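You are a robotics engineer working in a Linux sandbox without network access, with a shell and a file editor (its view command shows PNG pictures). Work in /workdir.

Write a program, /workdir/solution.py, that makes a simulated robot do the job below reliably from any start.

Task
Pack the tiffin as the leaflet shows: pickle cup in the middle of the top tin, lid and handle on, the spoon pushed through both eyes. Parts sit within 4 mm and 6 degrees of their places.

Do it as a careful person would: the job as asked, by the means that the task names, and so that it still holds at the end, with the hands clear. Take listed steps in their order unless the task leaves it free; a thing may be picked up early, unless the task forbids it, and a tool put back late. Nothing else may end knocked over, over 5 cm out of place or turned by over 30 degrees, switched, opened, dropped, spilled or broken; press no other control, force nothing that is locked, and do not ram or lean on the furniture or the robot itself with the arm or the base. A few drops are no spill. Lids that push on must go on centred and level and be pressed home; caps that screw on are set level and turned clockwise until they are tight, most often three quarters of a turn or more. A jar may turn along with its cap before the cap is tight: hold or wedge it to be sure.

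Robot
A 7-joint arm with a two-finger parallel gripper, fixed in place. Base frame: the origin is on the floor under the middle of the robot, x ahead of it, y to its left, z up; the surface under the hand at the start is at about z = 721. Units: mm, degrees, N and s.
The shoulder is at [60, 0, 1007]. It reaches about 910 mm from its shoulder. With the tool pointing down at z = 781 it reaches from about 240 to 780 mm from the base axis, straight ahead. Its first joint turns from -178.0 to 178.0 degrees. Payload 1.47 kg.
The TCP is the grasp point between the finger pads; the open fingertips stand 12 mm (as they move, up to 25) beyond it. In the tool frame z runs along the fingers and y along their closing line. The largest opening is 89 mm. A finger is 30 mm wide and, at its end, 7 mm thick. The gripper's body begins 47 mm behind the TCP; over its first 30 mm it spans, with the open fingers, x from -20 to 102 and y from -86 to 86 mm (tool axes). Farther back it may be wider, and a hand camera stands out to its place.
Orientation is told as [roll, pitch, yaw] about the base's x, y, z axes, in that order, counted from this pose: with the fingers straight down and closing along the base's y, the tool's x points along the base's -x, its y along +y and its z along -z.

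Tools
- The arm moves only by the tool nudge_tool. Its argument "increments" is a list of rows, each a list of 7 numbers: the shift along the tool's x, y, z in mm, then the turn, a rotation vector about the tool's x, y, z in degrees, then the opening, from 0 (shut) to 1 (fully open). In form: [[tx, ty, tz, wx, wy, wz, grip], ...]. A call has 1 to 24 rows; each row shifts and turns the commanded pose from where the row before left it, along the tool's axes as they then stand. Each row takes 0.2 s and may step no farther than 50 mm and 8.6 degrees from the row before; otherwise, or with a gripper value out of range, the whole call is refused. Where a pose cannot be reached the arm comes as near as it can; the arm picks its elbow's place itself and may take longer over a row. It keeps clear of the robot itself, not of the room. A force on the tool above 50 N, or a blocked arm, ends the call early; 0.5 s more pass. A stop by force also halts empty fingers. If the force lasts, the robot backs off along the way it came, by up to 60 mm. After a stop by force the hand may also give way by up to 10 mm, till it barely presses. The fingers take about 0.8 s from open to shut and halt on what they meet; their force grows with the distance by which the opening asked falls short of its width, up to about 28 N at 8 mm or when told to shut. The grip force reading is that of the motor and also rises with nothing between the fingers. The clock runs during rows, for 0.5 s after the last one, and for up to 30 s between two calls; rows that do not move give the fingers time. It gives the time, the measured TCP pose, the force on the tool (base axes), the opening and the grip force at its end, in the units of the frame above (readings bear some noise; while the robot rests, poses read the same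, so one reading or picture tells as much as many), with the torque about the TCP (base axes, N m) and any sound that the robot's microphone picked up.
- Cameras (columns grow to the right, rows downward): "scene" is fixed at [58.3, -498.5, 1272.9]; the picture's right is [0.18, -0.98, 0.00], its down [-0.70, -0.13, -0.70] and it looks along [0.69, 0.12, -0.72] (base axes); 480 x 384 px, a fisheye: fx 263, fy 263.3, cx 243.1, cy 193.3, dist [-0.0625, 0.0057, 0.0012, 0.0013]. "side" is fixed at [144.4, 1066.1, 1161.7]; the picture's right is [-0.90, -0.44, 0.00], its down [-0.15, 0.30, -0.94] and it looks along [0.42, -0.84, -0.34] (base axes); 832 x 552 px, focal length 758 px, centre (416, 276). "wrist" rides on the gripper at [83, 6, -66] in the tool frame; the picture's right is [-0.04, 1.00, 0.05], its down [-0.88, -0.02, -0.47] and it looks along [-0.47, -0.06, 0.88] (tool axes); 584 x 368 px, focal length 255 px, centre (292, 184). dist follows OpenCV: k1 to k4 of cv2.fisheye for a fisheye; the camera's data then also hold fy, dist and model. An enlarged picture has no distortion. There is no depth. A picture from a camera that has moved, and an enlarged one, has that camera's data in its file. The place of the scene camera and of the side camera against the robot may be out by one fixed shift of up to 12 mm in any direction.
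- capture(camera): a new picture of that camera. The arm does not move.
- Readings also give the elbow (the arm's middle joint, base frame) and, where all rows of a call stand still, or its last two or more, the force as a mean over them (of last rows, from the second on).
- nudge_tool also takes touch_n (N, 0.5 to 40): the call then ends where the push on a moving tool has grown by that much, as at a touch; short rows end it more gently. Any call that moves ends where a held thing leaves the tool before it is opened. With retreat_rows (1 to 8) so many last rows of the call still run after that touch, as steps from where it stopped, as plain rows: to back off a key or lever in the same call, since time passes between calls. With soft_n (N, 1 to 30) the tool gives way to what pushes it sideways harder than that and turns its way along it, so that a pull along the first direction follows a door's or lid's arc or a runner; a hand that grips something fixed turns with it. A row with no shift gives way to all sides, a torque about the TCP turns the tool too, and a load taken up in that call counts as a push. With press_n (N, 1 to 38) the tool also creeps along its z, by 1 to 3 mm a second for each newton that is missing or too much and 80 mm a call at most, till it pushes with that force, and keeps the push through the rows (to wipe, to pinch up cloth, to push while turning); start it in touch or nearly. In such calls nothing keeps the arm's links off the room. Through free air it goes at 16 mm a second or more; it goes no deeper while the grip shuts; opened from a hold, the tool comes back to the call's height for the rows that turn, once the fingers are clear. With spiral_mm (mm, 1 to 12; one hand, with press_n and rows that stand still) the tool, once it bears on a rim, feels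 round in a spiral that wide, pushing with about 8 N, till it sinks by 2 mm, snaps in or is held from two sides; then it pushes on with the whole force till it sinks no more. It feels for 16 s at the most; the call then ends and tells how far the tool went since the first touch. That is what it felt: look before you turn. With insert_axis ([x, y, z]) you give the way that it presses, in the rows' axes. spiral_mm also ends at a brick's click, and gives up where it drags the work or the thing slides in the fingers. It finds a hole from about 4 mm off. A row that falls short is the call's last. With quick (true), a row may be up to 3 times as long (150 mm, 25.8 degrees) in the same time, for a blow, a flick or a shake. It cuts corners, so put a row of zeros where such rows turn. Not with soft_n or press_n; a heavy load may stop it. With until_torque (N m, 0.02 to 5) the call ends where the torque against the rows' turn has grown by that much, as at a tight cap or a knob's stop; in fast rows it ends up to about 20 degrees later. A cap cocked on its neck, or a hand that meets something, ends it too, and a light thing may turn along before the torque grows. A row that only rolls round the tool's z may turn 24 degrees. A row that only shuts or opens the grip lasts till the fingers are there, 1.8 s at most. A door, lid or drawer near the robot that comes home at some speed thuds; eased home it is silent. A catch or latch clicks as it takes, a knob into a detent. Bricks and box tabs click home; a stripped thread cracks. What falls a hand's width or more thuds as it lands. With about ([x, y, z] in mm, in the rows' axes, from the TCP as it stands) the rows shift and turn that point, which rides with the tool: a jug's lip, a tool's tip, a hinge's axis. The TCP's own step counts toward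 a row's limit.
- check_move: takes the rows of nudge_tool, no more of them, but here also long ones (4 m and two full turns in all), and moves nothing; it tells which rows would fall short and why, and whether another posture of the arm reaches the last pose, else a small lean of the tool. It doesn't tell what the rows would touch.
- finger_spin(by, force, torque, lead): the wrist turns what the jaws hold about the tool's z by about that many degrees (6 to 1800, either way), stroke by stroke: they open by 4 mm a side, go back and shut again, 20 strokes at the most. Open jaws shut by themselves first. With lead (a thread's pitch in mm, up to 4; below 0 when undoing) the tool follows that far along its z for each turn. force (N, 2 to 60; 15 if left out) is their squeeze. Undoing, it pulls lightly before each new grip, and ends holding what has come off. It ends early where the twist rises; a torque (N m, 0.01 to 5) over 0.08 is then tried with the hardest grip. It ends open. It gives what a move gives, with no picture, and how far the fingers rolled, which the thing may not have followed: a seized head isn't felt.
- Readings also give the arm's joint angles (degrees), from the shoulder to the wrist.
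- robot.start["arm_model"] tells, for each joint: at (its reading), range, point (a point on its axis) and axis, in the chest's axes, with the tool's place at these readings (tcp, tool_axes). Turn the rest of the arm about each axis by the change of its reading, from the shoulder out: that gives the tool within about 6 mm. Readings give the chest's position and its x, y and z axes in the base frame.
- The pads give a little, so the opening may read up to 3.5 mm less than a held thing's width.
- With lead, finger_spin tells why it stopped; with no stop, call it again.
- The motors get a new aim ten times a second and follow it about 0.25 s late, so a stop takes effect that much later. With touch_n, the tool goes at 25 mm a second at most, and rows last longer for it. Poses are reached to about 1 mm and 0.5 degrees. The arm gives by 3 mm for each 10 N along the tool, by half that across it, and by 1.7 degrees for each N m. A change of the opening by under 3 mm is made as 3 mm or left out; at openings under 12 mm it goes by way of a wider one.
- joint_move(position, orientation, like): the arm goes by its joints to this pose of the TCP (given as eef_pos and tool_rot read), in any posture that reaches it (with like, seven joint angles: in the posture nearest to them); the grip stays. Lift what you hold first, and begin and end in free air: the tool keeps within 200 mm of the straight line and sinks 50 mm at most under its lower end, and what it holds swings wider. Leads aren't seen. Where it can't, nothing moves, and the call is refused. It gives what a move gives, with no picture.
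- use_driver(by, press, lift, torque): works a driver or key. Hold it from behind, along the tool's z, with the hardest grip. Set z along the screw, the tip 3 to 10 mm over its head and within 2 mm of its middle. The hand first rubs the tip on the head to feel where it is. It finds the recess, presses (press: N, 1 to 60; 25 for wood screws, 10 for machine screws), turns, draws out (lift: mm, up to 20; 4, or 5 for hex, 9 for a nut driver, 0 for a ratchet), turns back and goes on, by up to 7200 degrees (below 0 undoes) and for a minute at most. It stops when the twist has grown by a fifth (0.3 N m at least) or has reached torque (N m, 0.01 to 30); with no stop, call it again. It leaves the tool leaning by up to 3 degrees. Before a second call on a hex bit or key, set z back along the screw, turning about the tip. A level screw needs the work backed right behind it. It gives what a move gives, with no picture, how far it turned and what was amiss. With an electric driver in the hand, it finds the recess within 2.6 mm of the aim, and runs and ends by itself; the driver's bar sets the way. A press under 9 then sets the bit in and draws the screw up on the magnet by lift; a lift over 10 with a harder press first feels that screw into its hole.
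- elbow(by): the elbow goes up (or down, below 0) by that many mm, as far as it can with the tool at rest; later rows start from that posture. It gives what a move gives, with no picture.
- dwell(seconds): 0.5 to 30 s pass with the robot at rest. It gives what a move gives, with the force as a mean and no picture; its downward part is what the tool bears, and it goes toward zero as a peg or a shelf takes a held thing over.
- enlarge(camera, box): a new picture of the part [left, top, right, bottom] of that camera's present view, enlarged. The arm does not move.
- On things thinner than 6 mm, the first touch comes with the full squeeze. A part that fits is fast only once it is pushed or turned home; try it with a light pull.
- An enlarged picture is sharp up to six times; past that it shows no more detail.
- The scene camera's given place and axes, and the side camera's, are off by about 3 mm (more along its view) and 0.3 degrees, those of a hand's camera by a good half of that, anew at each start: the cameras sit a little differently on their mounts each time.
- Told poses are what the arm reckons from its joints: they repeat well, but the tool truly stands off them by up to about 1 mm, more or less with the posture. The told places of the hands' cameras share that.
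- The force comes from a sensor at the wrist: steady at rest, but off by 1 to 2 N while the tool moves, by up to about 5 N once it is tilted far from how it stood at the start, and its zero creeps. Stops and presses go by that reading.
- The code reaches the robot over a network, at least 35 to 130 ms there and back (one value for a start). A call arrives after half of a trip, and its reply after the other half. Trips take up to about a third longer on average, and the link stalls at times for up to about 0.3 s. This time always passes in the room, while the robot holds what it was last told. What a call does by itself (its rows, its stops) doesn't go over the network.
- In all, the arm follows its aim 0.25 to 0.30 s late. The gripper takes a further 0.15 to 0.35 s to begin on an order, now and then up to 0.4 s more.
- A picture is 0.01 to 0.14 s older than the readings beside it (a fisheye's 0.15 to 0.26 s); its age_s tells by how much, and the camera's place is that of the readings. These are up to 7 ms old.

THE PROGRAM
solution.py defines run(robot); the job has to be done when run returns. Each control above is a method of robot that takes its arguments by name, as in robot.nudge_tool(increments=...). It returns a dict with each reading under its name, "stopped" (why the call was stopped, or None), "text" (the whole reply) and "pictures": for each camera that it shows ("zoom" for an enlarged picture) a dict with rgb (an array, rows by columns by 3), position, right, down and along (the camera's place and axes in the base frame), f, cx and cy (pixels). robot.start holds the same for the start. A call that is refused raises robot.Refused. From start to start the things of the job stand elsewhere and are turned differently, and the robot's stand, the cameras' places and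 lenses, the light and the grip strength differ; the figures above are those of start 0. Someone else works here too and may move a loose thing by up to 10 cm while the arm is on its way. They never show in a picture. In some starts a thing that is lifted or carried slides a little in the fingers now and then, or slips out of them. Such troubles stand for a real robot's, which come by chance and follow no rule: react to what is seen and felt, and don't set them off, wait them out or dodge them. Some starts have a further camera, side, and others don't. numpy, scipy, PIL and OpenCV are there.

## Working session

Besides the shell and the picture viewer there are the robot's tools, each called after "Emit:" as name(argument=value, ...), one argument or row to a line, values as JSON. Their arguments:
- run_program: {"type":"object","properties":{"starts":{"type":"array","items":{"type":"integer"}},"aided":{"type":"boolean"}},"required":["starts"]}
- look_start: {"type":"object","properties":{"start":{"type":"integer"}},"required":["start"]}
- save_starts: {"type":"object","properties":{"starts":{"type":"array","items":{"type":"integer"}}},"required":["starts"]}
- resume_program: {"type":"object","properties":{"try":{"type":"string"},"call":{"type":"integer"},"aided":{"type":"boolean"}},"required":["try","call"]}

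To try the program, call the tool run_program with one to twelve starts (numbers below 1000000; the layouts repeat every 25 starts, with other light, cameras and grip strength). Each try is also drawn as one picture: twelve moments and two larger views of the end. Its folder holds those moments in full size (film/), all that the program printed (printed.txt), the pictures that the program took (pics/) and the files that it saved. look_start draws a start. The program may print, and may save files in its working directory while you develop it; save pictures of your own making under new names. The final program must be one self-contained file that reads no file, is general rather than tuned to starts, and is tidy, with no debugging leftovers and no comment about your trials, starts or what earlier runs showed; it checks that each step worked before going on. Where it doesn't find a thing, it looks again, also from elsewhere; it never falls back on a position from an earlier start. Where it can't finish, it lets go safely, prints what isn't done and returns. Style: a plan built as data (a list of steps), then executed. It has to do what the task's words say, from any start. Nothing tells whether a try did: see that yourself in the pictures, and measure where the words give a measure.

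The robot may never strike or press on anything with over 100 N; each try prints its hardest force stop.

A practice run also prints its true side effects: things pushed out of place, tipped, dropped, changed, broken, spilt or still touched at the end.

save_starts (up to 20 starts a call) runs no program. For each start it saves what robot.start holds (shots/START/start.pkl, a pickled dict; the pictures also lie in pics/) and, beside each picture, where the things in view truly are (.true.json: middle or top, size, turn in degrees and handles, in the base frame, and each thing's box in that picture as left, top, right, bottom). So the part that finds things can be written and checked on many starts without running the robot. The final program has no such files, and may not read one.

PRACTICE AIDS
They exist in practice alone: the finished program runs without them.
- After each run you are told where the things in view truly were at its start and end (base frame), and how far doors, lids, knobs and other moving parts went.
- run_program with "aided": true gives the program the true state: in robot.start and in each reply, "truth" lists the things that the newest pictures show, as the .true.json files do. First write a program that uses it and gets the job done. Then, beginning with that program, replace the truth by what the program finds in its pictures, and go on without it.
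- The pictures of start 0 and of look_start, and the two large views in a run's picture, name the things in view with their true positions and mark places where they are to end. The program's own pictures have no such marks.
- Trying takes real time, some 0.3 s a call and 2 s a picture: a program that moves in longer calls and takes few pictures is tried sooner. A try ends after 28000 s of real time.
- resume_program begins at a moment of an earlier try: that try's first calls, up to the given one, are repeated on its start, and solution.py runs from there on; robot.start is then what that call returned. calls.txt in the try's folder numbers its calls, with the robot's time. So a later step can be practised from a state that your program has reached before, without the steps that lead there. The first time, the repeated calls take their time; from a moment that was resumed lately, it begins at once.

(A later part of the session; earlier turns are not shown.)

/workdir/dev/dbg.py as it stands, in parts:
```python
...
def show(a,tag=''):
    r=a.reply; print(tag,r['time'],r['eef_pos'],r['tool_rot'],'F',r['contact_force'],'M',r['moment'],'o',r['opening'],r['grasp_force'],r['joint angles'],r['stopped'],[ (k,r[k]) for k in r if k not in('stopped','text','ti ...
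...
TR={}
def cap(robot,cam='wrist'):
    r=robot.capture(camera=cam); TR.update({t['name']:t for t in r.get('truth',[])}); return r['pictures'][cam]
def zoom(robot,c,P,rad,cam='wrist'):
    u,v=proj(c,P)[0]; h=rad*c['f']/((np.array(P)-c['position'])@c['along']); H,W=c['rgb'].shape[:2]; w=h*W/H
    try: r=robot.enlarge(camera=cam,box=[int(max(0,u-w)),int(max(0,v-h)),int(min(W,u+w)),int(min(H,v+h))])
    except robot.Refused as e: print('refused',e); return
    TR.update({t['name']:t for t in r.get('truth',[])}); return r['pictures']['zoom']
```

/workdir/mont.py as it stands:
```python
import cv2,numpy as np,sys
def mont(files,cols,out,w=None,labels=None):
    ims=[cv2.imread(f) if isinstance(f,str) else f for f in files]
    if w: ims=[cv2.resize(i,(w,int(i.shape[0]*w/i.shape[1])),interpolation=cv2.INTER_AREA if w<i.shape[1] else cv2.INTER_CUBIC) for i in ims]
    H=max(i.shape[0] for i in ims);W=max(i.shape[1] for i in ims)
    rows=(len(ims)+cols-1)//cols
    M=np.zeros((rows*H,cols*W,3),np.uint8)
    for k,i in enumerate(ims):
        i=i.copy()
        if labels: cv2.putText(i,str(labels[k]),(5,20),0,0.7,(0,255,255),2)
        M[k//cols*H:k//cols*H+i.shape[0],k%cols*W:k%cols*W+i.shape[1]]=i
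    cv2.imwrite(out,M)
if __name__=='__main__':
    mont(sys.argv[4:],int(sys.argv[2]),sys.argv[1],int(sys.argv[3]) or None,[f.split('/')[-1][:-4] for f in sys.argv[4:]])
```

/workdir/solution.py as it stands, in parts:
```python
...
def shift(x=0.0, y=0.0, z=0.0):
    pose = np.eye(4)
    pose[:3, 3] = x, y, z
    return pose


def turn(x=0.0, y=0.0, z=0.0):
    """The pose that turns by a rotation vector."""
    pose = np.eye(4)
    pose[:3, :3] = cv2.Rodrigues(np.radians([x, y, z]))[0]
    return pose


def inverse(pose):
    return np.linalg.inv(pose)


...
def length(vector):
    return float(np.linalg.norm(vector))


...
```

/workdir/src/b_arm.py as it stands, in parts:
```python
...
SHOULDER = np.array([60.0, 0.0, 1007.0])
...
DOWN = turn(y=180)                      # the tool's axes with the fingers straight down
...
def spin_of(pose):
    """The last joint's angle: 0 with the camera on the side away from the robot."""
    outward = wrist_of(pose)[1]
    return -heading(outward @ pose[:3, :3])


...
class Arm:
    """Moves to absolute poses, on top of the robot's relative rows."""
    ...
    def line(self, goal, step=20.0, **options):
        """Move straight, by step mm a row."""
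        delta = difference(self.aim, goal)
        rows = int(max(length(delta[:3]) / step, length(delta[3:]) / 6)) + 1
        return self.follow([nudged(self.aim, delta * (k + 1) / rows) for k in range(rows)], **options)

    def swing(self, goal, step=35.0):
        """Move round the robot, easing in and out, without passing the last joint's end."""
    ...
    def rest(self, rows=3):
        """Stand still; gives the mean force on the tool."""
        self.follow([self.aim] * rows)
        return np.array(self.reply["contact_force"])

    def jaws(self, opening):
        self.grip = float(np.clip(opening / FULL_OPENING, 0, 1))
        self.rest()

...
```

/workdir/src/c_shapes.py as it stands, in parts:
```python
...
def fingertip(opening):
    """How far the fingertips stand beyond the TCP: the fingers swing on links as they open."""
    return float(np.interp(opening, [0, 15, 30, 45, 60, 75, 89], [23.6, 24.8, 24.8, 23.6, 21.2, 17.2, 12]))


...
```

View /workdir/v/a.png

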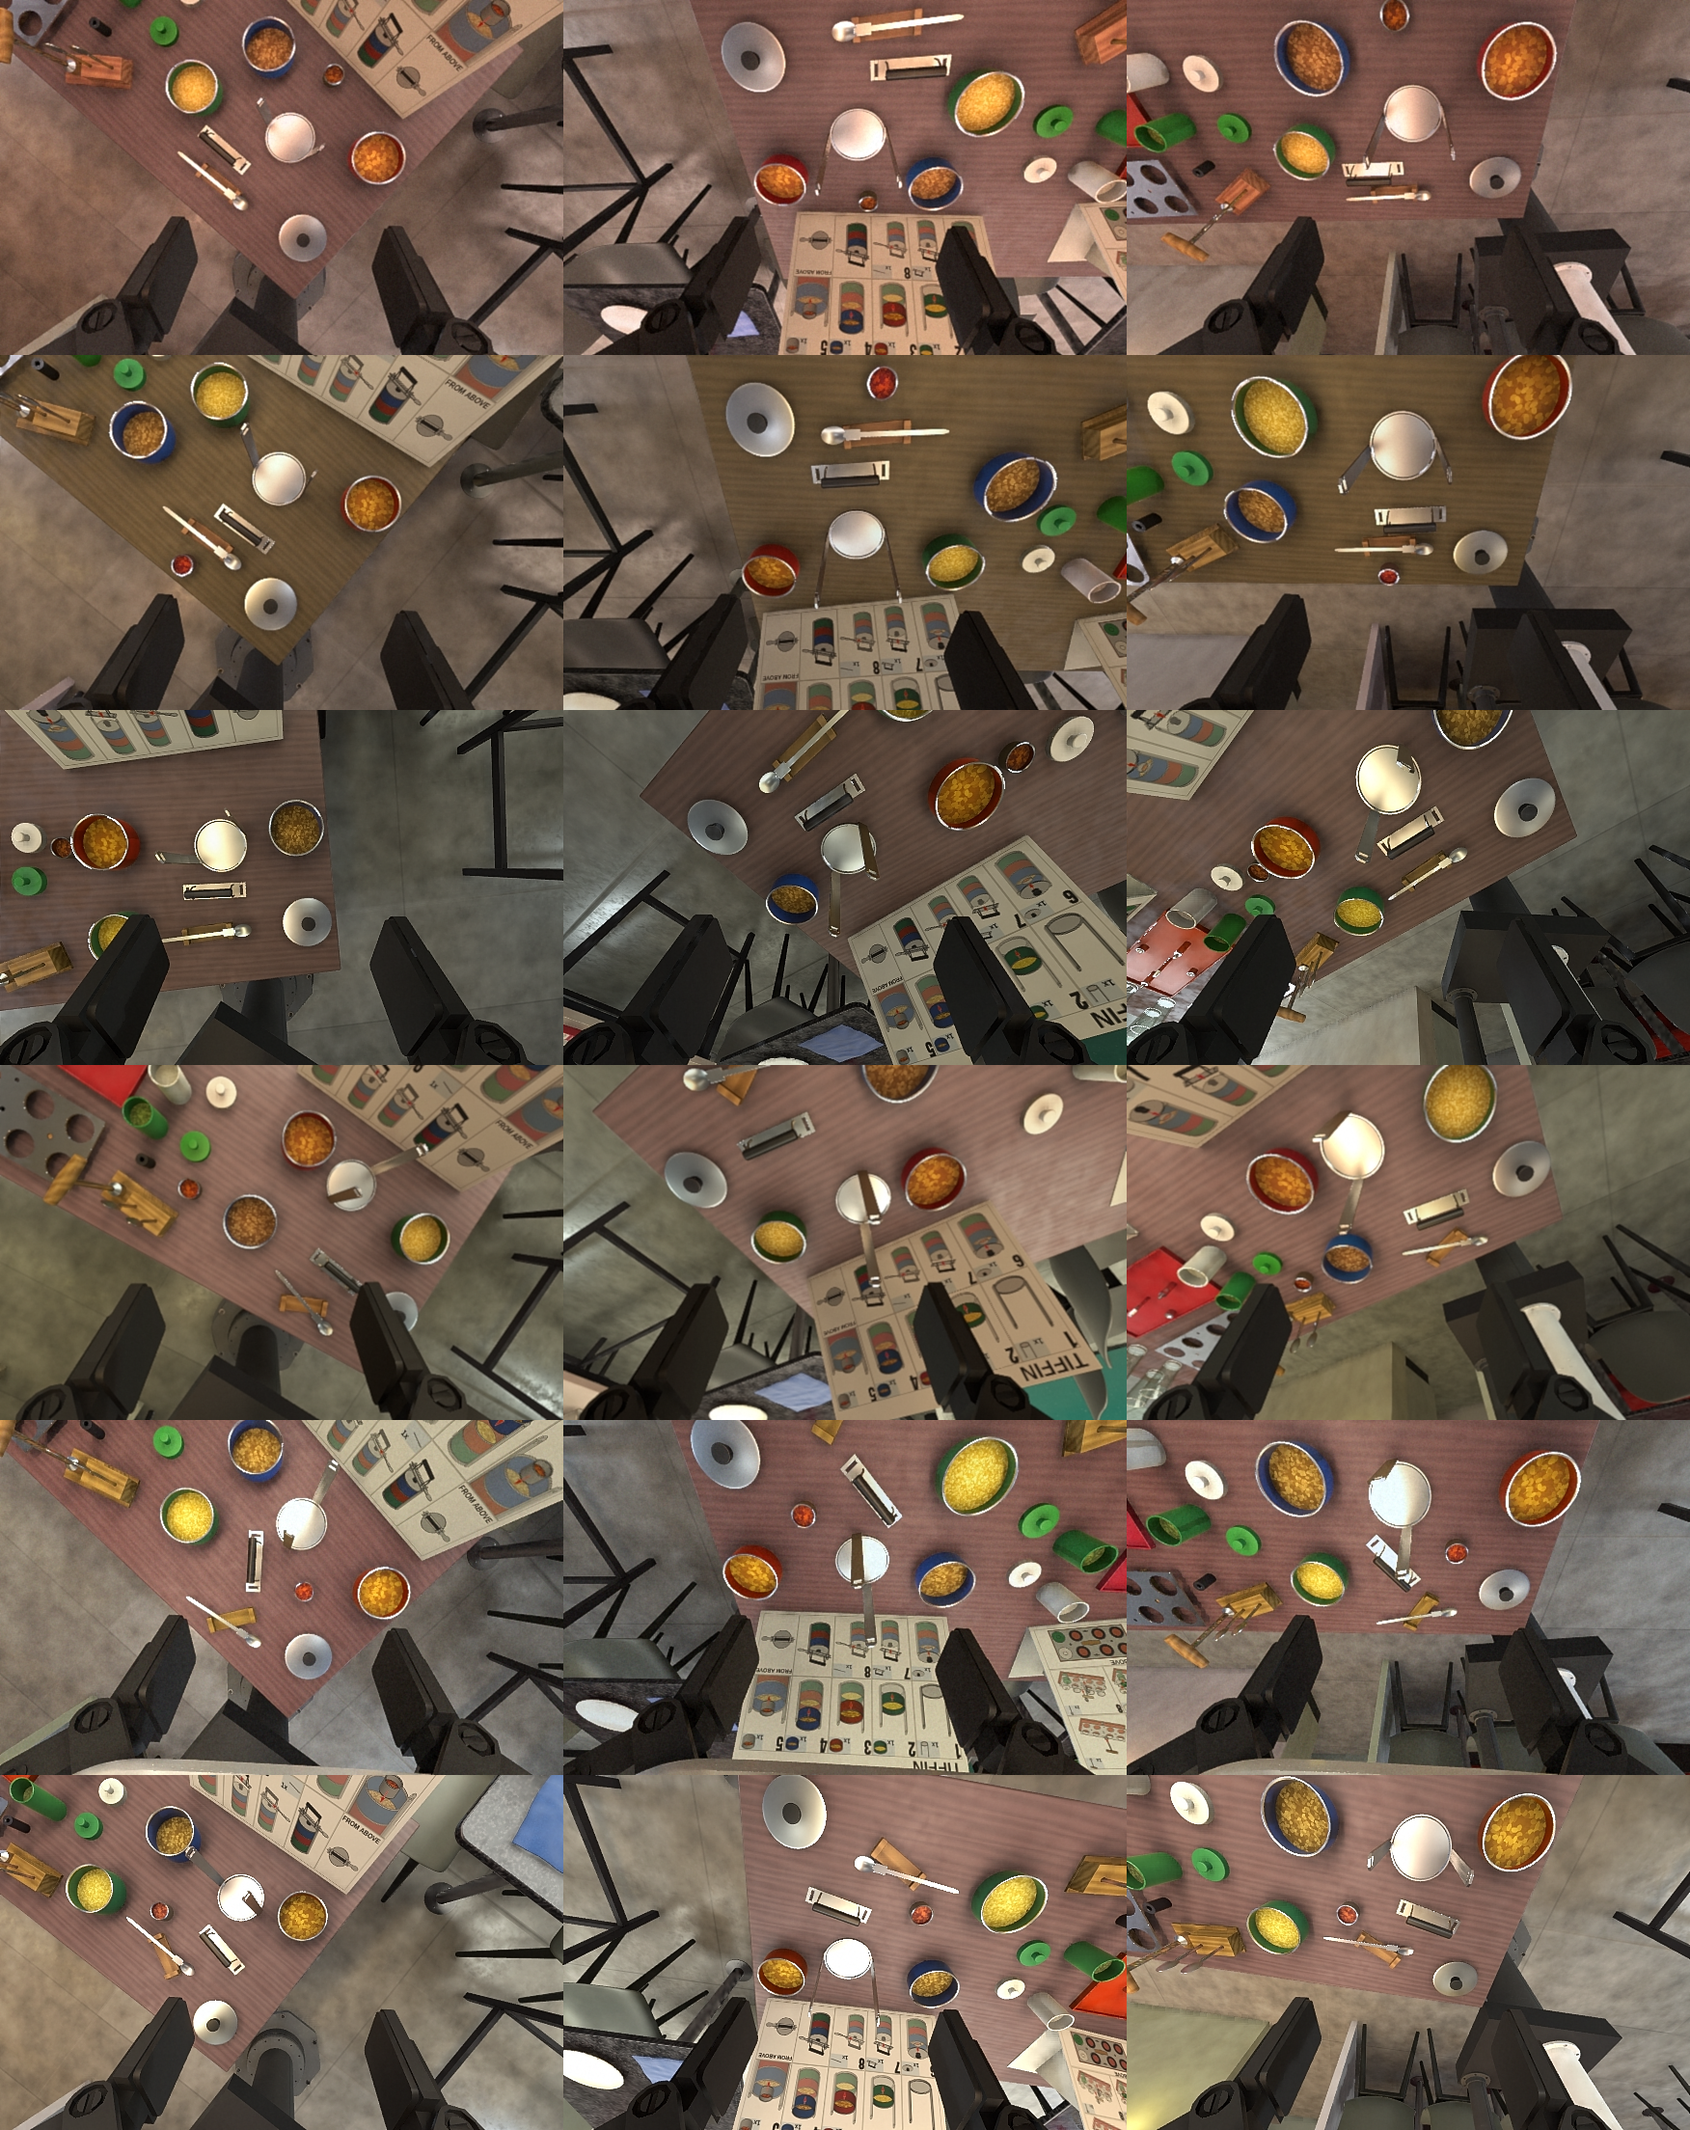

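```bash
cd /workdir && sed -i 's/return np.array(self.reply\["contact_force"\])/return np.array(self.reply.get("mean force", self.reply["contact_force"]))/' src/b_arm.py && cat > dev/e2.py <<'E'
def run(robot):
    a=Arm(robot); TR.update({t['name']:t for t in robot.start['truth']})
    table=TR['tiffin lid']['foot_top_z'][0]
    def T(n): t=TR[n]; print('  ',n,t['centre'],t['yaw'],t['tilt'],t['foot_top_z'])
    def best(poses): return min(poses,key=lambda p:abs(spin_of(p)))
    P=shift(470,230,table)@turn(z=200)@DOWN
    a.swing(shift(z=280)@P); a.line(shift(z=35)@P)
    for o in (89,75,60,45,30,15,0):
        a.jaws(o); a.rest()
        a.line(shift(z=0)@P,step=1.5,touch_n=2.0); f=a.rest(); print(o,a.opening,a.pose[2,3]-table,f)
        a.line(shift(z=35)@P)
    a.line(shift(z=280)@P)
    fr=TR['tiffin frame']; F=shift(*fr['centre'][:2],table)@turn(z=fr['yaw'])
    for k,n in enumerate(('green tiffin tin','red tiffin tin','blue tiffin tin')):
        a.jaws(24)
        G=shift(0,48.5,48-14+24.5)@DOWN
        put=best([F@turn(z=s)@G@turn(z=t) for s in (0,180) for t in (0,180)])
        H=inverse(put)@F
        c=TR[n]['centre']
        pick=min([shift(c[0],c[1],table)@turn(z=y)@inverse(H) for y in range(0,360,15)],key=lambda p:length((p[:3,3]-SHOULDER)[:2]))
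        a.swing(shift(z=230)@pick); a.line(shift(z=25)@pick); a.line(pick,step=4,touch_n=3); show(a,'down')
        f0=a.rest(); a.jaws(0); a.rest(); show(a,'shut'); cap(robot)
        a.line(shift(z=20)@pick,step=5); print('weight',a.rest()-f0); show(a,'up'); c=cap(robot,'side'); T(n); zoom(robot,c,TR[n]['centre'],90,'side'); cap(robot)
        a.line(shift(z=200)@pick); a.swing(shift(z=200)@put); f0=a.rest(); cap(robot); T(n)
        a.line(shift(z=-5)@put,step=5,touch_n=3); show(a,'touch'); print(a.reply['text']); print(a.rest()-f0); cap(robot); c=cap(robot,'side'); T(n); T('tiffin frame'); zoom(robot,c,TR[n]['centre'],120,'side')
        a.jaws(20); a.rest(); a.line(shift(z=240)@put); cap(robot); T(n); T('tiffin frame')
E
cat src/*.py dev/dbg.py dev/e2.py > solution.py
```

```text
(no output)
```

Emit:
run_program(
  starts=[0],
  aided=true,
)

```text
start 0: the program ran to its end; ended at 173 s after 118 calls; force stops 0; side effects: none; picture: runs/010_start0/film.png
truly, at the start (base frame, mm): tiffin frame middle [535.0, 332.0, 809.0], turned -90.0 degrees; green tiffin tin middle [496.0, 540.0, 745.0], turned -20.0 degrees; red tiffin tin middle [602.0, 172.0, 745.0], turned -21.0 degrees; blue tiffin tin middle [647.0, 468.0, 745.0], turned -45.0 degrees; pickle cup middle [684.0, 337.0, 734.0], turned 84.0 degrees; tiffin lid middle [383.0, 184.0, 735.0], turned 161.0 degrees; tiffin handle middle [431.0, 429.0, 750.0], turned -94.0 degrees; locking spoon middle [369.0, 407.0, 739.0], turned -92.0 degrees; spoon rest middle [369.0, 395.0, 730.0], turned -92.0 degrees
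truly, at the end (base frame, mm): tiffin frame middle [535.0, 332.0, 809.0], turned -90.0 degrees; green tiffin tin middle [535.0, 331.0, 749.0], turned -64.0 degrees; red tiffin tin middle [535.0, 332.0, 791.0], turned -28.0 degrees; blue tiffin tin middle [534.0, 331.0, 833.0], turned -90.0 degrees; pickle cup middle [684.0, 337.0, 734.0], turned 84.0 degrees; tiffin lid middle [383.0, 184.0, 735.0], turned 161.0 degrees; tiffin handle middle [431.0, 429.0, 750.0], turned -94.0 degrees; locking spoon middle [369.0, 407.0, 739.0], turned -92.0 degrees; spoon rest middle [369.0, 395.0, 730.0], turned -92.0 degrees; leaflet middle [829.0, 365.0, 854.0], turned -98.0 degrees; stirring spoon middle [432.0, 696.0, 787.0], turned -59.0 degrees
0, -160.0]
chest position: [0.2, 0.1, 1007.0]
chest axes: [[1.0, 0.0, 0.0], [0.0, 1.0, 0.0], [0.0, 0.0, 1.0]]
stopped in row 10: the force on the tool changed by as much as was asked; the commanded pose now lies on the row's line, as far along as the tool got
[-0.03 -0.01  0.42]
   red tiffin tin [533.0, 331.0, 791.0] -36.0 0 [767.0, 816.0]
   tiffin frame [535.0, 332.0, 809.0] -90.0 0 [721.0, 897.0]
   red tiffin tin [533.0, 331.0, 791.0] -37.0 0 [767.0, 815.0]
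   tiffin frame [535.0, 332.0, 809.0] -90.0 0 [721.0, 897.0]
down 148.5 [613.1, 433.3, 779.5] [-0.1, 0.0, -45.0] F [0.2, 0.2, -0.1] M [-0.01, 0.04, 0.0] o 24.1 0.0 [31.8, 62.7, 13.0, 52.4, -12.7, 66.2, -91.9] None []
shut 152.7 [613.1, 433.4, 779.9] [0.0, 0.0, -45.0] F [0.2, 0.0, -0.1] M [0.05, 0.08, 0.0] o 4.8 26.4 [31.8, 62.6, 13.0, 52.5, -12.7, 66.1, -91.9] None [('mean force', [0.1, 0.08, 0.0])]
weight [-0.06  0.21 -1.78]
up 155.6 [612.2, 433.1, 799.2] [-0.2, 0.0, -45.0] F [0.2, 0.5, -1.8] M [-0.11, 0.09, 0.01] o 4.8 26.9 [31.8, 61.1, 13.2, 51.9, -12.5, 68.3, -92.0] None [('mean force', [0.17, 0.37, -1.81])]
   blue tiffin tin [645.0, 466.0, 764.0] -45.0 1 [740.0, 789.0]
   blue tiffin tin [534.0, 332.0, 944.0] -90.0 0 [920.0, 969.0]
touch 166.8 [487.7, 331.9, 868.1] [0.3, 0.0, -90.0] F [0.4, 0.4, -0.7] M [-0.02, 0.05, -0.02] o 4.8 26.6 [32.1, 19.6, 6.3, 108.8, -2.9, 51.5, -50.2] stopped in row 24: the force on the tool changed by as much as was asked; the commanded pose now lies on the row's line, as far along as the tool got [('stopped in row 24', "the force on the tool changed by as much as was asked; the commanded pose now lies on the row's line, as far along as the tool got")]
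time: 166.8
eef_pos: [487.7, 331.9, 868.1]
tool_rot: [0.3, 0.0, -90.0]
contact_force: [0.4, 0.4, -0.7]
moment: [-0.02, 0.05, -0.02]
opening: 4.8
grasp_force: 26.6
joint angles: [32.1, 19.6, 6.3, 108.8, -2.9, 51.5, -50.2]
elbow: [181.9, 82.9, 1264.9]
joints allow a turn about the tool's z of: [260.0, -130.0]
chest position: [0.2, 0.1, 1007.0]
chest axes: [[1.0, 0.0, 0.0], [0.0, 1.0, 0.0], [0.0, 0.0, 1.0]]
stopped in row 24: the force on the tool changed by as much as was asked; the commanded pose now lies on the row's line, as far along as the tool got
[-0.02  0.39  1.39]
   blue tiffin tin [534.0, 331.0, 834.0] -89.0 1 [809.0, 860.0]
   tiffin frame [535.0, 332.0, 809.0] -90.0 0 [721.0, 897.0]
   blue tiffin tin [534.0, 331.0, 833.0] -90.0 0 [809.0, 857.0]
   tiffin frame [535.0, 332.0, 809.0] -90.0 0 [721.0, 897.0]
```

```bash
cd /workdir && grep -v -E "^(time|eef_pos|tool_rot|contact_force|moment|opening|grasp_force|joint|elbow|chest|stopped)" runs/010_start0/printed.txt | cut -c1-200 | head -40; ls runs/010_start0/pics/*.png; python3 mont.py v/a.png 3 584 $(ls runs/010_start0/pics/*.png | grep -v side | head -15)
```

```text
89 88.8 12.5 [0.08 0.16 0.03]
75 74.7 17.700000000000045 [ 0.11 -0.04  0.42]
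60 59.9 21.5 [0.04 0.1  0.32]
45 44.8 23.799999999999955 [0.3  0.19 0.44]
30 30.0 25.299999999999955 [0.15 0.27 0.32]
15 14.8 25.600000000000023 [0.41 0.39 0.18]
0 0.0 24.799999999999955 [0.26 0.38 0.18]
down 74.6 [463.3, 505.6, 778.5] [-0.4, 0.2, -45.2] F [0.2, 0.4, -0.1] M [-0.05, 0.03, 0.01] o 24.1 0.1 [35.9, 49.7, 21.9, 78.6, -19.9, 55.9, -72.7] None []
shut 78.7 [463.4, 505.6, 779.0] [-0.3, 0.2, -45.3] F [0.0, 0.1, 0.2] M [0.01, -0.01, -0.02] o 5.2 27.3 [35.9, 49.6, 21.9, 78.8, -19.9, 55.7, -72.7] None [('mean force', [0.07, 0.22, 0.21])]
weight [ 0.1  -0.04 -2.38]
up 81.5 [463.1, 506.2, 798.4] [-0.4, -0.1, -45.2] F [0.3, 0.2, -2.4] M [-0.1, 0.11, -0.01] o 5.2 26.8 [35.8, 47.9, 22.3, 78.2, -19.5, 58.0, -72.8] None [('mean force', [0.28, 0.33, -2.39])]
   green tiffin tin [496.0, 539.0, 764.0] -21.0 1 [739.0, 789.0]
   green tiffin tin [534.0, 332.0, 944.0] -66.0 1 [919.0, 969.0]
touch 97.4 [488.1, 332.5, 783.4] [0.0, -0.1, -90.4] F [0.2, 0.1, -1.5] M [-0.01, 0.1, -0.01] o 5.2 27.1 [25.0, 29.0, 13.7, 111.1, -10.1, 41.1, -44.9] stopped in row 18: the force on the tool changed b
[ 0.42 -0.06  0.95]
   green tiffin tin [534.0, 332.0, 749.0] -66.0 0 [725.0, 773.0]
   tiffin frame [535.0, 332.0, 809.0] -90.0 0 [721.0, 897.0]
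   green tiffin tin [534.0, 332.0, 749.0] -66.0 0 [725.0, 773.0]
   tiffin frame [535.0, 332.0, 809.0] -90.0 0 [721.0, 897.0]
down 112.9 [555.2, 158.9, 779.1] [-0.4, -0.1, -75.0] F [0.2, 0.3, 0.0] M [-0.03, 0.03, 0.0] o 24.1 0.1 [8.9, 25.9, 9.3, 116.4, -6.6, 38.5, -82.7] None []
shut 116.8 [555.3, 158.9, 779.4] [-0.2, 0.0, -75.0] F [0.5, 0.9, 0.0] M [-0.08, -0.04, 0.06] o 4.8 26.9 [8.8, 25.8, 9.3, 116.6, -6.5, 38.4, -82.7] None [('mean force', [0.42, 0.43, 0.28])]
weight [ 0.    0.02 -2.19]
up 119.6 [554.8, 158.3, 798.8] [-0.3, -0.1, -75.0] F [0.2, 0.3, -2.4] M [-0.06, 0.12, 0.01] o 4.8 27.0 [8.5, 23.4, 9.7, 116.3, -6.0, 41.0, -83.1] None [('mean force', [0.19, 0.31, -2.31])]
   red tiffin tin [600.0, 170.0, 764.0] -21.0 1 [739.0, 789.0]
   red tiffin tin [533.0, 331.0, 945.0] -36.0 1 [920.0, 970.0]
touch 133.6 [486.4, 331.4, 825.7] [0.0, 0.1, -90.0] F [0.0, 0.2, -1.6] M [-0.04, 0.07, 0.0] o 4.8 27.2 [22.3, 24.2, 16.9, 110.8, -9.5, 46.3, -45.6] stopped in row 10: the force on the tool changed by 
[-0.03 -0.01  0.42]
   red tiffin tin [533.0, 331.0, 791.0] -36.0 0 [767.0, 816.0]
   tiffin frame [535.0, 332.0, 809.0] -90.0 0 [721.0, 897.0]
   red tiffin tin [533.0, 331.0, 791.0] -37.0 0 [767.0, 815.0]
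   tiffin frame [535.0, 332.0, 809.0] -90.0 0 [721.0, 897.0]
down 148.5 [613.1, 433.3, 779.5] [-0.1, 0.0, -45.0] F [0.2, 0.2, -0.1] M [-0.01, 0.04, 0.0] o 24.1 0.0 [31.8, 62.7, 13.0, 52.4, -12.7, 66.2, -91.9] None []
shut 152.7 [613.1, 433.4, 779.9] [0.0, 0.0, -45.0] F [0.2, 0.0, -0.1] M [0.05, 0.08, 0.0] o 4.8 26.4 [31.8, 62.6, 13.0, 52.5, -12.7, 66.1, -91.9] None [('mean force', [0.1, 0.08, 0.0])]
weight [-0.06  0.21 -1.78]
up 155.6 [612.2, 433.1, 799.2] [-0.2, 0.0, -45.0] F [0.2, 0.5, -1.8] M [-0.11, 0.09, 0.01] o 4.8 26.9 [31.8, 61.1, 13.2, 51.9, -12.5, 68.3, -92.0] None [('mean force', [0.17, 0.37, -1.81])]
   blue tiffin tin [645.0, 466.0, 764.0] -45.0 1 [740.0, 789.0]
   blue tiffin tin [534.0, 332.0, 944.0] -90.0 0 [920.0, 969.0]
touch 166.8 [487.7, 331.9, 868.1] [0.3, 0.0, -90.0] F [0.4, 0.4, -0.7] M [-0.02, 0.05, -0.02] o 4.8 26.6 [32.1, 19.6, 6.3, 108.8, -2.9, 51.5, -50.2] stopped in row 24: the force on the tool changed by
[-0.02  0.39  1.39]
   blue tiffin tin [534.0, 331.0, 834.0] -89.0 1 [809.0, 860.0]
runs/010_start0/pics/000_scene.png
runs/010_start0/pics/000_side.png
runs/010_start0/pics/000_wrist.png
runs/010_start0/pics/058_wrist.png
runs/010_start0/pics/062_side.png
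runs/010_start0/pics/063_zoom.png
runs/010_start0/pics/064_wrist.png
runs/010_start0/pics/069_wrist.png
runs/010_start0/pics/075_wrist.png
runs/010_start0/pics/076_side.png
runs/010_start0/pics/077_zoom.png
runs/010_start0/pics/082_wrist.png
runs/010_start0/pics/092_wrist.png
runs/010_start0/pics/095_side.png
runs/010_start0/pics/096_zoom.png
runs/010_start0/pics/097_wrist.png
runs/010_start0/pics/102_wrist.png
runs/010_start0/pics/107_wrist.png
runs/010_start0/pics/108_side.png
runs/010_start0/pics/109_zoom.png
runs/010_start0/pics/114_wrist.png
runs/010_start0/pics/123_wrist.png
runs/010_start0/pics/126_side.png
runs/010_start0/pics/127_zoom.png
runs/010_start0/pics/128_wrist.png
runs/010_start0/pics/133_wrist.png
runs/010_start0/pics/137_wrist.png
runs/010_start0/pics/138_side.png
runs/010_start0/pics/139_zoom.png
runs/010_start0/pics/143_wrist.png
```

View /workdir/v/a.png

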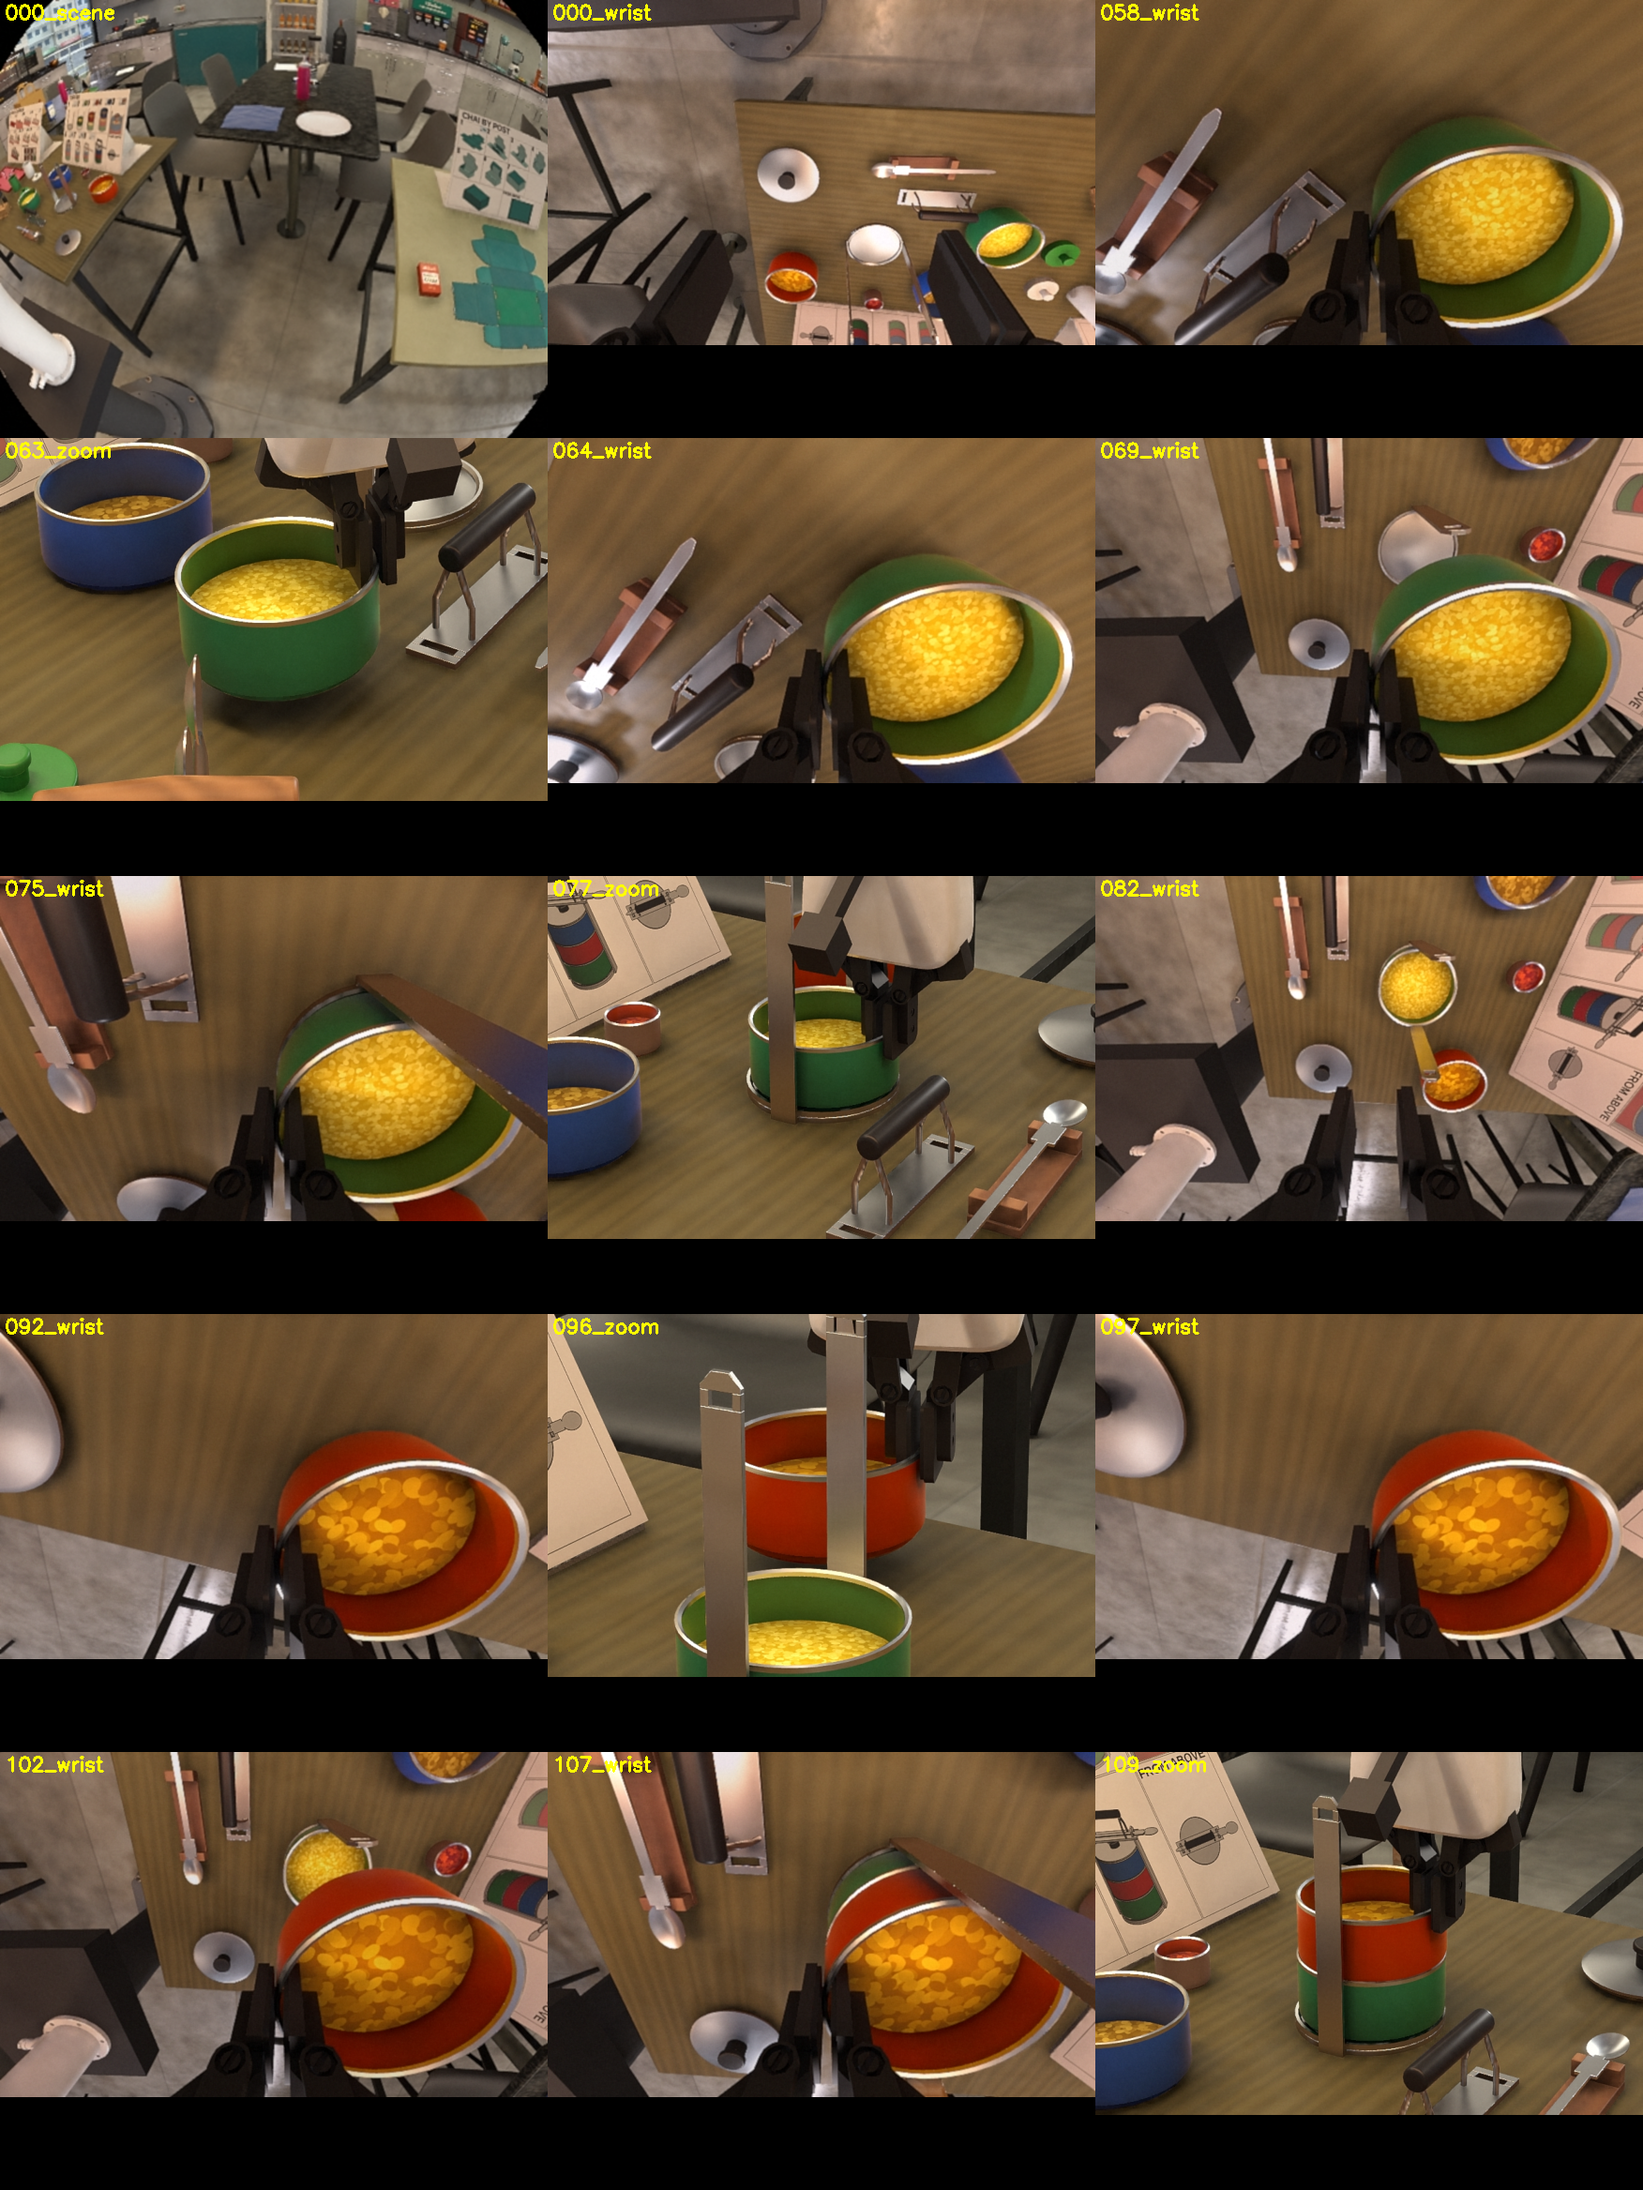

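```bash
cd /workdir && sed -i 's/\[23.6, 24.8, 24.8, 23.6, 21.2, 17.2, 12\]/[24.5, 25.2, 24.9, 23.5, 21.1, 17.3, 12.1]/' src/c_shapes.py && tail -4 runs/010_start0/calls.txt | cut -c1-150 && cat > dev/e2.py <<'E'
def run(robot):
    a=Arm(robot); cap(robot,'side'); cap(robot)
    table=721
    def T(n): t=TR[n]; print('  ',n,t['centre'],t['yaw'],t['tilt'],t['foot_top_z'])
    def best(poses): return min(poses,key=lambda p:abs(spin_of(p)))
    fr=TR['tiffin frame']; F=shift(*fr['centre'][:2],table)@turn(z=fr['yaw'])
    def side(n,r=90): c=cap(robot,'side'); T(n); zoom(robot,c,TR[n]['centre'],r,'side'); cap(robot)
    for n,o,o2,tipz,low in (('pickle cup',56,36,10,90),('tiffin lid',50,0,12,120),('tiffin handle',45,0,38,145)):
        t=TR[n]; G=shift(0,0,tipz+24.5)@DOWN
        put=best([F@turn(z=s)@G for s in (0,180)])
        pick=best([shift(*t['centre'][:2],table)@turn(z=t['yaw']+s)@G for s in (0,180)])
        a.jaws(o)
        a.swing(shift(z=230)@pick); a.line(shift(z=25)@pick); cap(robot); a.line(pick,step=4,touch_n=3); show(a,'down')
        f0=a.rest(); a.jaws(o2); a.rest(); show(a,'shut'); 
        a.line(shift(z=20)@pick,step=5); print('weight',a.rest()-f0); side(n,50)
        a.line(shift(z=200)@pick); a.swing(shift(z=200)@put); f0=a.rest(); cap(robot); T(n)
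        a.line(shift(z=low)@put,step=3,touch_n=1.5); show(a,'touch'); print(a.rest()-f0); side(n); T(n); T('tiffin frame')
        a.jaws(o-4); a.rest(); a.line(shift(z=240)@put); cap(robot); T(n); T('tiffin frame')
    n='locking spoon'; t=TR[n]
    S=shift(*t['centre'])@turn(z=t['yaw']+180)@shift(-34.5,0,2.6)
    G=shift(-7,0,24.8-3.5)@turn(z=180)@DOWN
    pick=S@G; a.jaws(34)
    a.swing(shift(z=230)@pick); a.line(shift(z=25)@pick); cap(robot); a.line(pick,step=2,touch_n=2); show(a,'down')
    f0=a.rest(); a.jaws(0); a.rest(); show(a,'shut'); side(n,60)
    a.line(shift(z=20)@pick,step=5); print('weight',a.rest()-f0); side(n,60)
    a.line(shift(z=240)@pick); a.rest()
E
cat src/*.py dev/dbg.py dev/e2.py > solution.py
```

```text
115 169.7 s nudge_tool
116 170.9 s nudge_tool
117 173.1 s nudge_tool
118 173.1 s capture
```

Emit:
resume_program(
  try="010_start0",
  call=117,
  aided=true,
)

```text
start 0: the program ran to its end; ended at 296 s after 99 calls; force stops 0; side effects: tiffin spoon is still touched; picture: runs/011_start0/film.png
truly, at the start (base frame, mm): tiffin frame middle [535.0, 332.0, 809.0], turned -90.0 degrees; green tiffin tin middle [496.0, 540.0, 745.0], turned -20.0 degrees; red tiffin tin middle [602.0, 172.0, 745.0], turned -21.0 degrees; blue tiffin tin middle [647.0, 468.0, 745.0], turned -45.0 degrees; pickle cup middle [684.0, 337.0, 734.0], turned 84.0 degrees; tiffin lid middle [383.0, 184.0, 735.0], turned 161.0 degrees; tiffin handle middle [431.0, 429.0, 750.0], turned -94.0 degrees; locking spoon middle [369.0, 407.0, 739.0], turned -92.0 degrees; spoon rest middle [369.0, 395.0, 730.0], turned -92.0 degrees
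truly, at the end (base frame, mm): tiffin frame middle [535.0, 332.0, 809.0], turned -90.0 degrees; green tiffin tin middle [535.0, 331.0, 749.0], turned -64.0 degrees; red tiffin tin middle [535.0, 332.0, 791.0], turned -28.0 degrees; blue tiffin tin middle [534.0, 331.0, 833.0], turned -89.0 degrees; tiffin lid middle [534.0, 331.0, 867.0], turned -90.0 degrees; tiffin handle middle [535.0, 333.0, 910.0], turned -90.0 degrees; locking spoon middle [368.0, 407.0, 977.0], turned -92.0 degrees; spoon rest middle [369.0, 395.0, 730.0], turned -92.0 degrees; stirring spoon middle [432.0, 696.0, 787.0], turned -59.0 degrees; stirring spoon middle [409.0, 734.0, 787.0], turned -59.0 degrees; spoon block middle [405.0, 740.0, 739.0], turned -59.0 degrees; green pot lid middle [553.0, 672.0, 735.0], turned 28.0 degrees
0.2] F [1.2, 0.5, -0.5] M [-0.03, 0.04, 0.0] o 25.5 27.8 [29.2, 24.9, 6.8, 96.9, -3.6, 58.4, -52.5] stopped in row 24: the force on the tool changed by as much as was asked; the commanded pose now lies on the row's line, as far along as the tool got [('stopped in row 24', "the force on the tool changed by as much as was asked; the commanded pose now lies on the row's line, as far along as the tool got")]
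[ 0.94 -0.03  0.5 ]
   tiffin lid [534.0, 331.0, 867.0] -91.0 0 [854.0, 881.0]
   tiffin lid [534.0, 331.0, 867.0] -91.0 0 [854.0, 881.0]
   tiffin frame [535.0, 332.0, 809.0] -90.0 0 [721.0, 897.0]
   tiffin lid [533.0, 331.0, 867.0] -90.0 0 [854.0, 881.0]
   tiffin frame [535.0, 332.0, 809.0] -90.0 0 [721.0, 897.0]
down 253.0 [429.9, 428.5, 784.0] [0.1, -0.1, -93.8] F [0.6, 0.6, -0.3] M [-0.08, 0.08, 0.0] o 45.5 0.1 [39.3, 32.5, 11.1, 104.8, -8.8, 43.5, -31.2] None []
shut 257.1 [430.0, 428.7, 784.2] [0.0, 0.0, -93.8] F [0.8, 0.7, -0.2] M [0.04, 0.09, -0.01] o 15.5 28.3 [39.2, 32.5, 11.1, 104.8, -8.7, 43.5, -31.3] None [('mean force', [0.43, 0.4, 0.07])]
weight [-0.01  0.   -1.3 ]
   tiffin handle [430.0, 429.0, 770.0] -94.0 0 [741.0, 799.0]
   tiffin handle [534.0, 333.0, 950.0] -90.0 0 [921.0, 979.0]
touch 269.2 [535.6, 332.1, 943.7] [-0.2, 0.0, -89.7] F [0.8, 0.6, 0.3] M [-0.07, 0.11, 0.0] o 15.5 28.1 [28.7, 22.5, 7.5, 91.4, -3.0, 66.5, -53.5] stopped in row 16: the force on the tool changed by as much as was asked; the commanded pose now lies on the row's line, as far along as the tool got [('stopped in row 16', "the force on the tool changed by as much as was asked; the commanded pose now lies on the row's line, as far along as the tool got")]
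[0.16 0.04 1.32]
   tiffin handle [535.0, 333.0, 910.0] -90.0 0 [881.0, 939.0]
   tiffin handle [535.0, 333.0, 910.0] -90.0 0 [881.0, 939.0]
   tiffin frame [535.0, 332.0, 809.0] -90.0 0 [721.0, 897.0]
   tiffin handle [535.0, 333.0, 910.0] -90.0 0 [881.0, 939.0]
   tiffin frame [535.0, 332.0, 809.0] -90.0 0 [721.0, 897.0]
down 284.5 [367.7, 365.5, 763.7] [0.1, 0.0, -92.1] F [0.5, 0.4, -0.2] M [-0.05, 0.07, 0.01] o 33.7 0.0 [37.0, 21.9, 12.7, 126.8, -9.0, 32.1, -31.5] None []
shut 288.4 [367.9, 365.8, 764.7] [0.2, 0.0, -92.1] F [1.0, 1.1, 2.8] M [-0.07, 0.06, 0.0] o 14.8 27.2 [37.0, 21.8, 12.7, 126.8, -9.0, 32.1, -31.5] None [('mean force', [0.76, 0.81, 2.68])]
   locking spoon [369.0, 407.0, 739.0] -92.0 1 [736.0, 742.0]
weight [ 0.09  0.03 -0.36]
   locking spoon [369.0, 407.0, 758.0] -92.0 1 [754.0, 761.0]
```

```bash
cd /workdir && cut -c1-150 runs/011_start0/printed.txt | head -22; python3 mont.py v/a.png 3 584 $(ls runs/011_start0/pics/*.png | grep -v -E "side|scene" | tail -n +2| head -12);  python3 mont.py v/b.png 3 584 $(ls runs/011_start0/pics/*.png | grep -v -E "side|scene" | tail -n +14| tail -12)
```

```text
down 182.0 [683.6, 337.1, 754.3] [-0.2, -0.2, -96.3] F [-0.1, 0.1, -0.1] M [-0.01, 0.0, 0.0] o 55.9 0.1 [26.4, 67.1, 4.5, 47.5, -4.5, 65.8, -53.6] Non
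shut 186.5 [683.8, 337.0, 754.7] [-0.2, -0.1, -96.4] F [0.4, 0.4, 0.1] M [-0.04, 0.06, 0.0] o 38.1 16.8 [26.4, 67.0, 4.5, 47.5, -4.5, 65.8, -53.6] Non
weight [ 0.12  0.07 -0.5 ]
   pickle cup [683.0, 338.0, 754.0] 84.0 0 [741.0, 767.0]
   pickle cup [534.0, 332.0, 935.0] 90.0 0 [922.0, 948.0]
touch 203.2 [535.7, 332.2, 854.6] [-0.1, 0.2, -90.1] F [0.6, 0.6, 0.1] M [-0.05, 0.06, 0.0] o 38.1 16.6 [30.9, 27.6, 4.7, 98.9, -2.5, 53.6, -53.5] sto
[0.18 0.34 0.62]
   pickle cup [534.0, 333.0, 834.0] 90.0 0 [821.0, 847.0]
   pickle cup [534.0, 333.0, 834.0] 90.0 0 [821.0, 847.0]
   tiffin frame [535.0, 332.0, 809.0] -90.0 0 [721.0, 897.0]
   pickle cup [535.0, 332.0, 834.0] 90.0 0 [821.0, 847.0]
   tiffin frame [535.0, 332.0, 809.0] -90.0 0 [721.0, 897.0]
down 219.3 [382.9, 182.7, 757.5] [0.1, -0.1, 161.1] F [0.4, 0.3, -0.1] M [-0.03, 0.07, 0.01] o 49.6 0.0 [24.3, 7.8, 4.9, 149.5, -1.6, 22.9, 49.5] None
shut 223.5 [382.9, 182.8, 757.7] [0.0, -0.1, 161.1] F [0.4, 0.6, 0.3] M [-0.03, 0.02, 0.02] o 25.5 28.6 [24.3, 7.7, 4.9, 149.5, -1.6, 22.9, 49.5] None
weight [-0.04  0.05 -1.15]
   tiffin lid [383.0, 182.0, 755.0] 161.0 0 [741.0, 768.0]
   tiffin lid [534.0, 331.0, 934.0] -91.0 0 [921.0, 948.0]
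touch 239.4 [534.5, 331.3, 890.1] [0.1, -0.2, -90.2] F [1.2, 0.5, -0.5] M [-0.03, 0.04, 0.0] o 25.5 27.8 [29.2, 24.9, 6.8, 96.9, -3.6, 58.4, -52.5] st
[ 0.94 -0.03  0.5 ]
   tiffin lid [534.0, 331.0, 867.0] -91.0 0 [854.0, 881.0]
   tiffin lid [534.0, 331.0, 867.0] -91.0 0 [854.0, 881.0]
   tiffin frame [535.0, 332.0, 809.0] -90.0 0 [721.0, 897.0]
```

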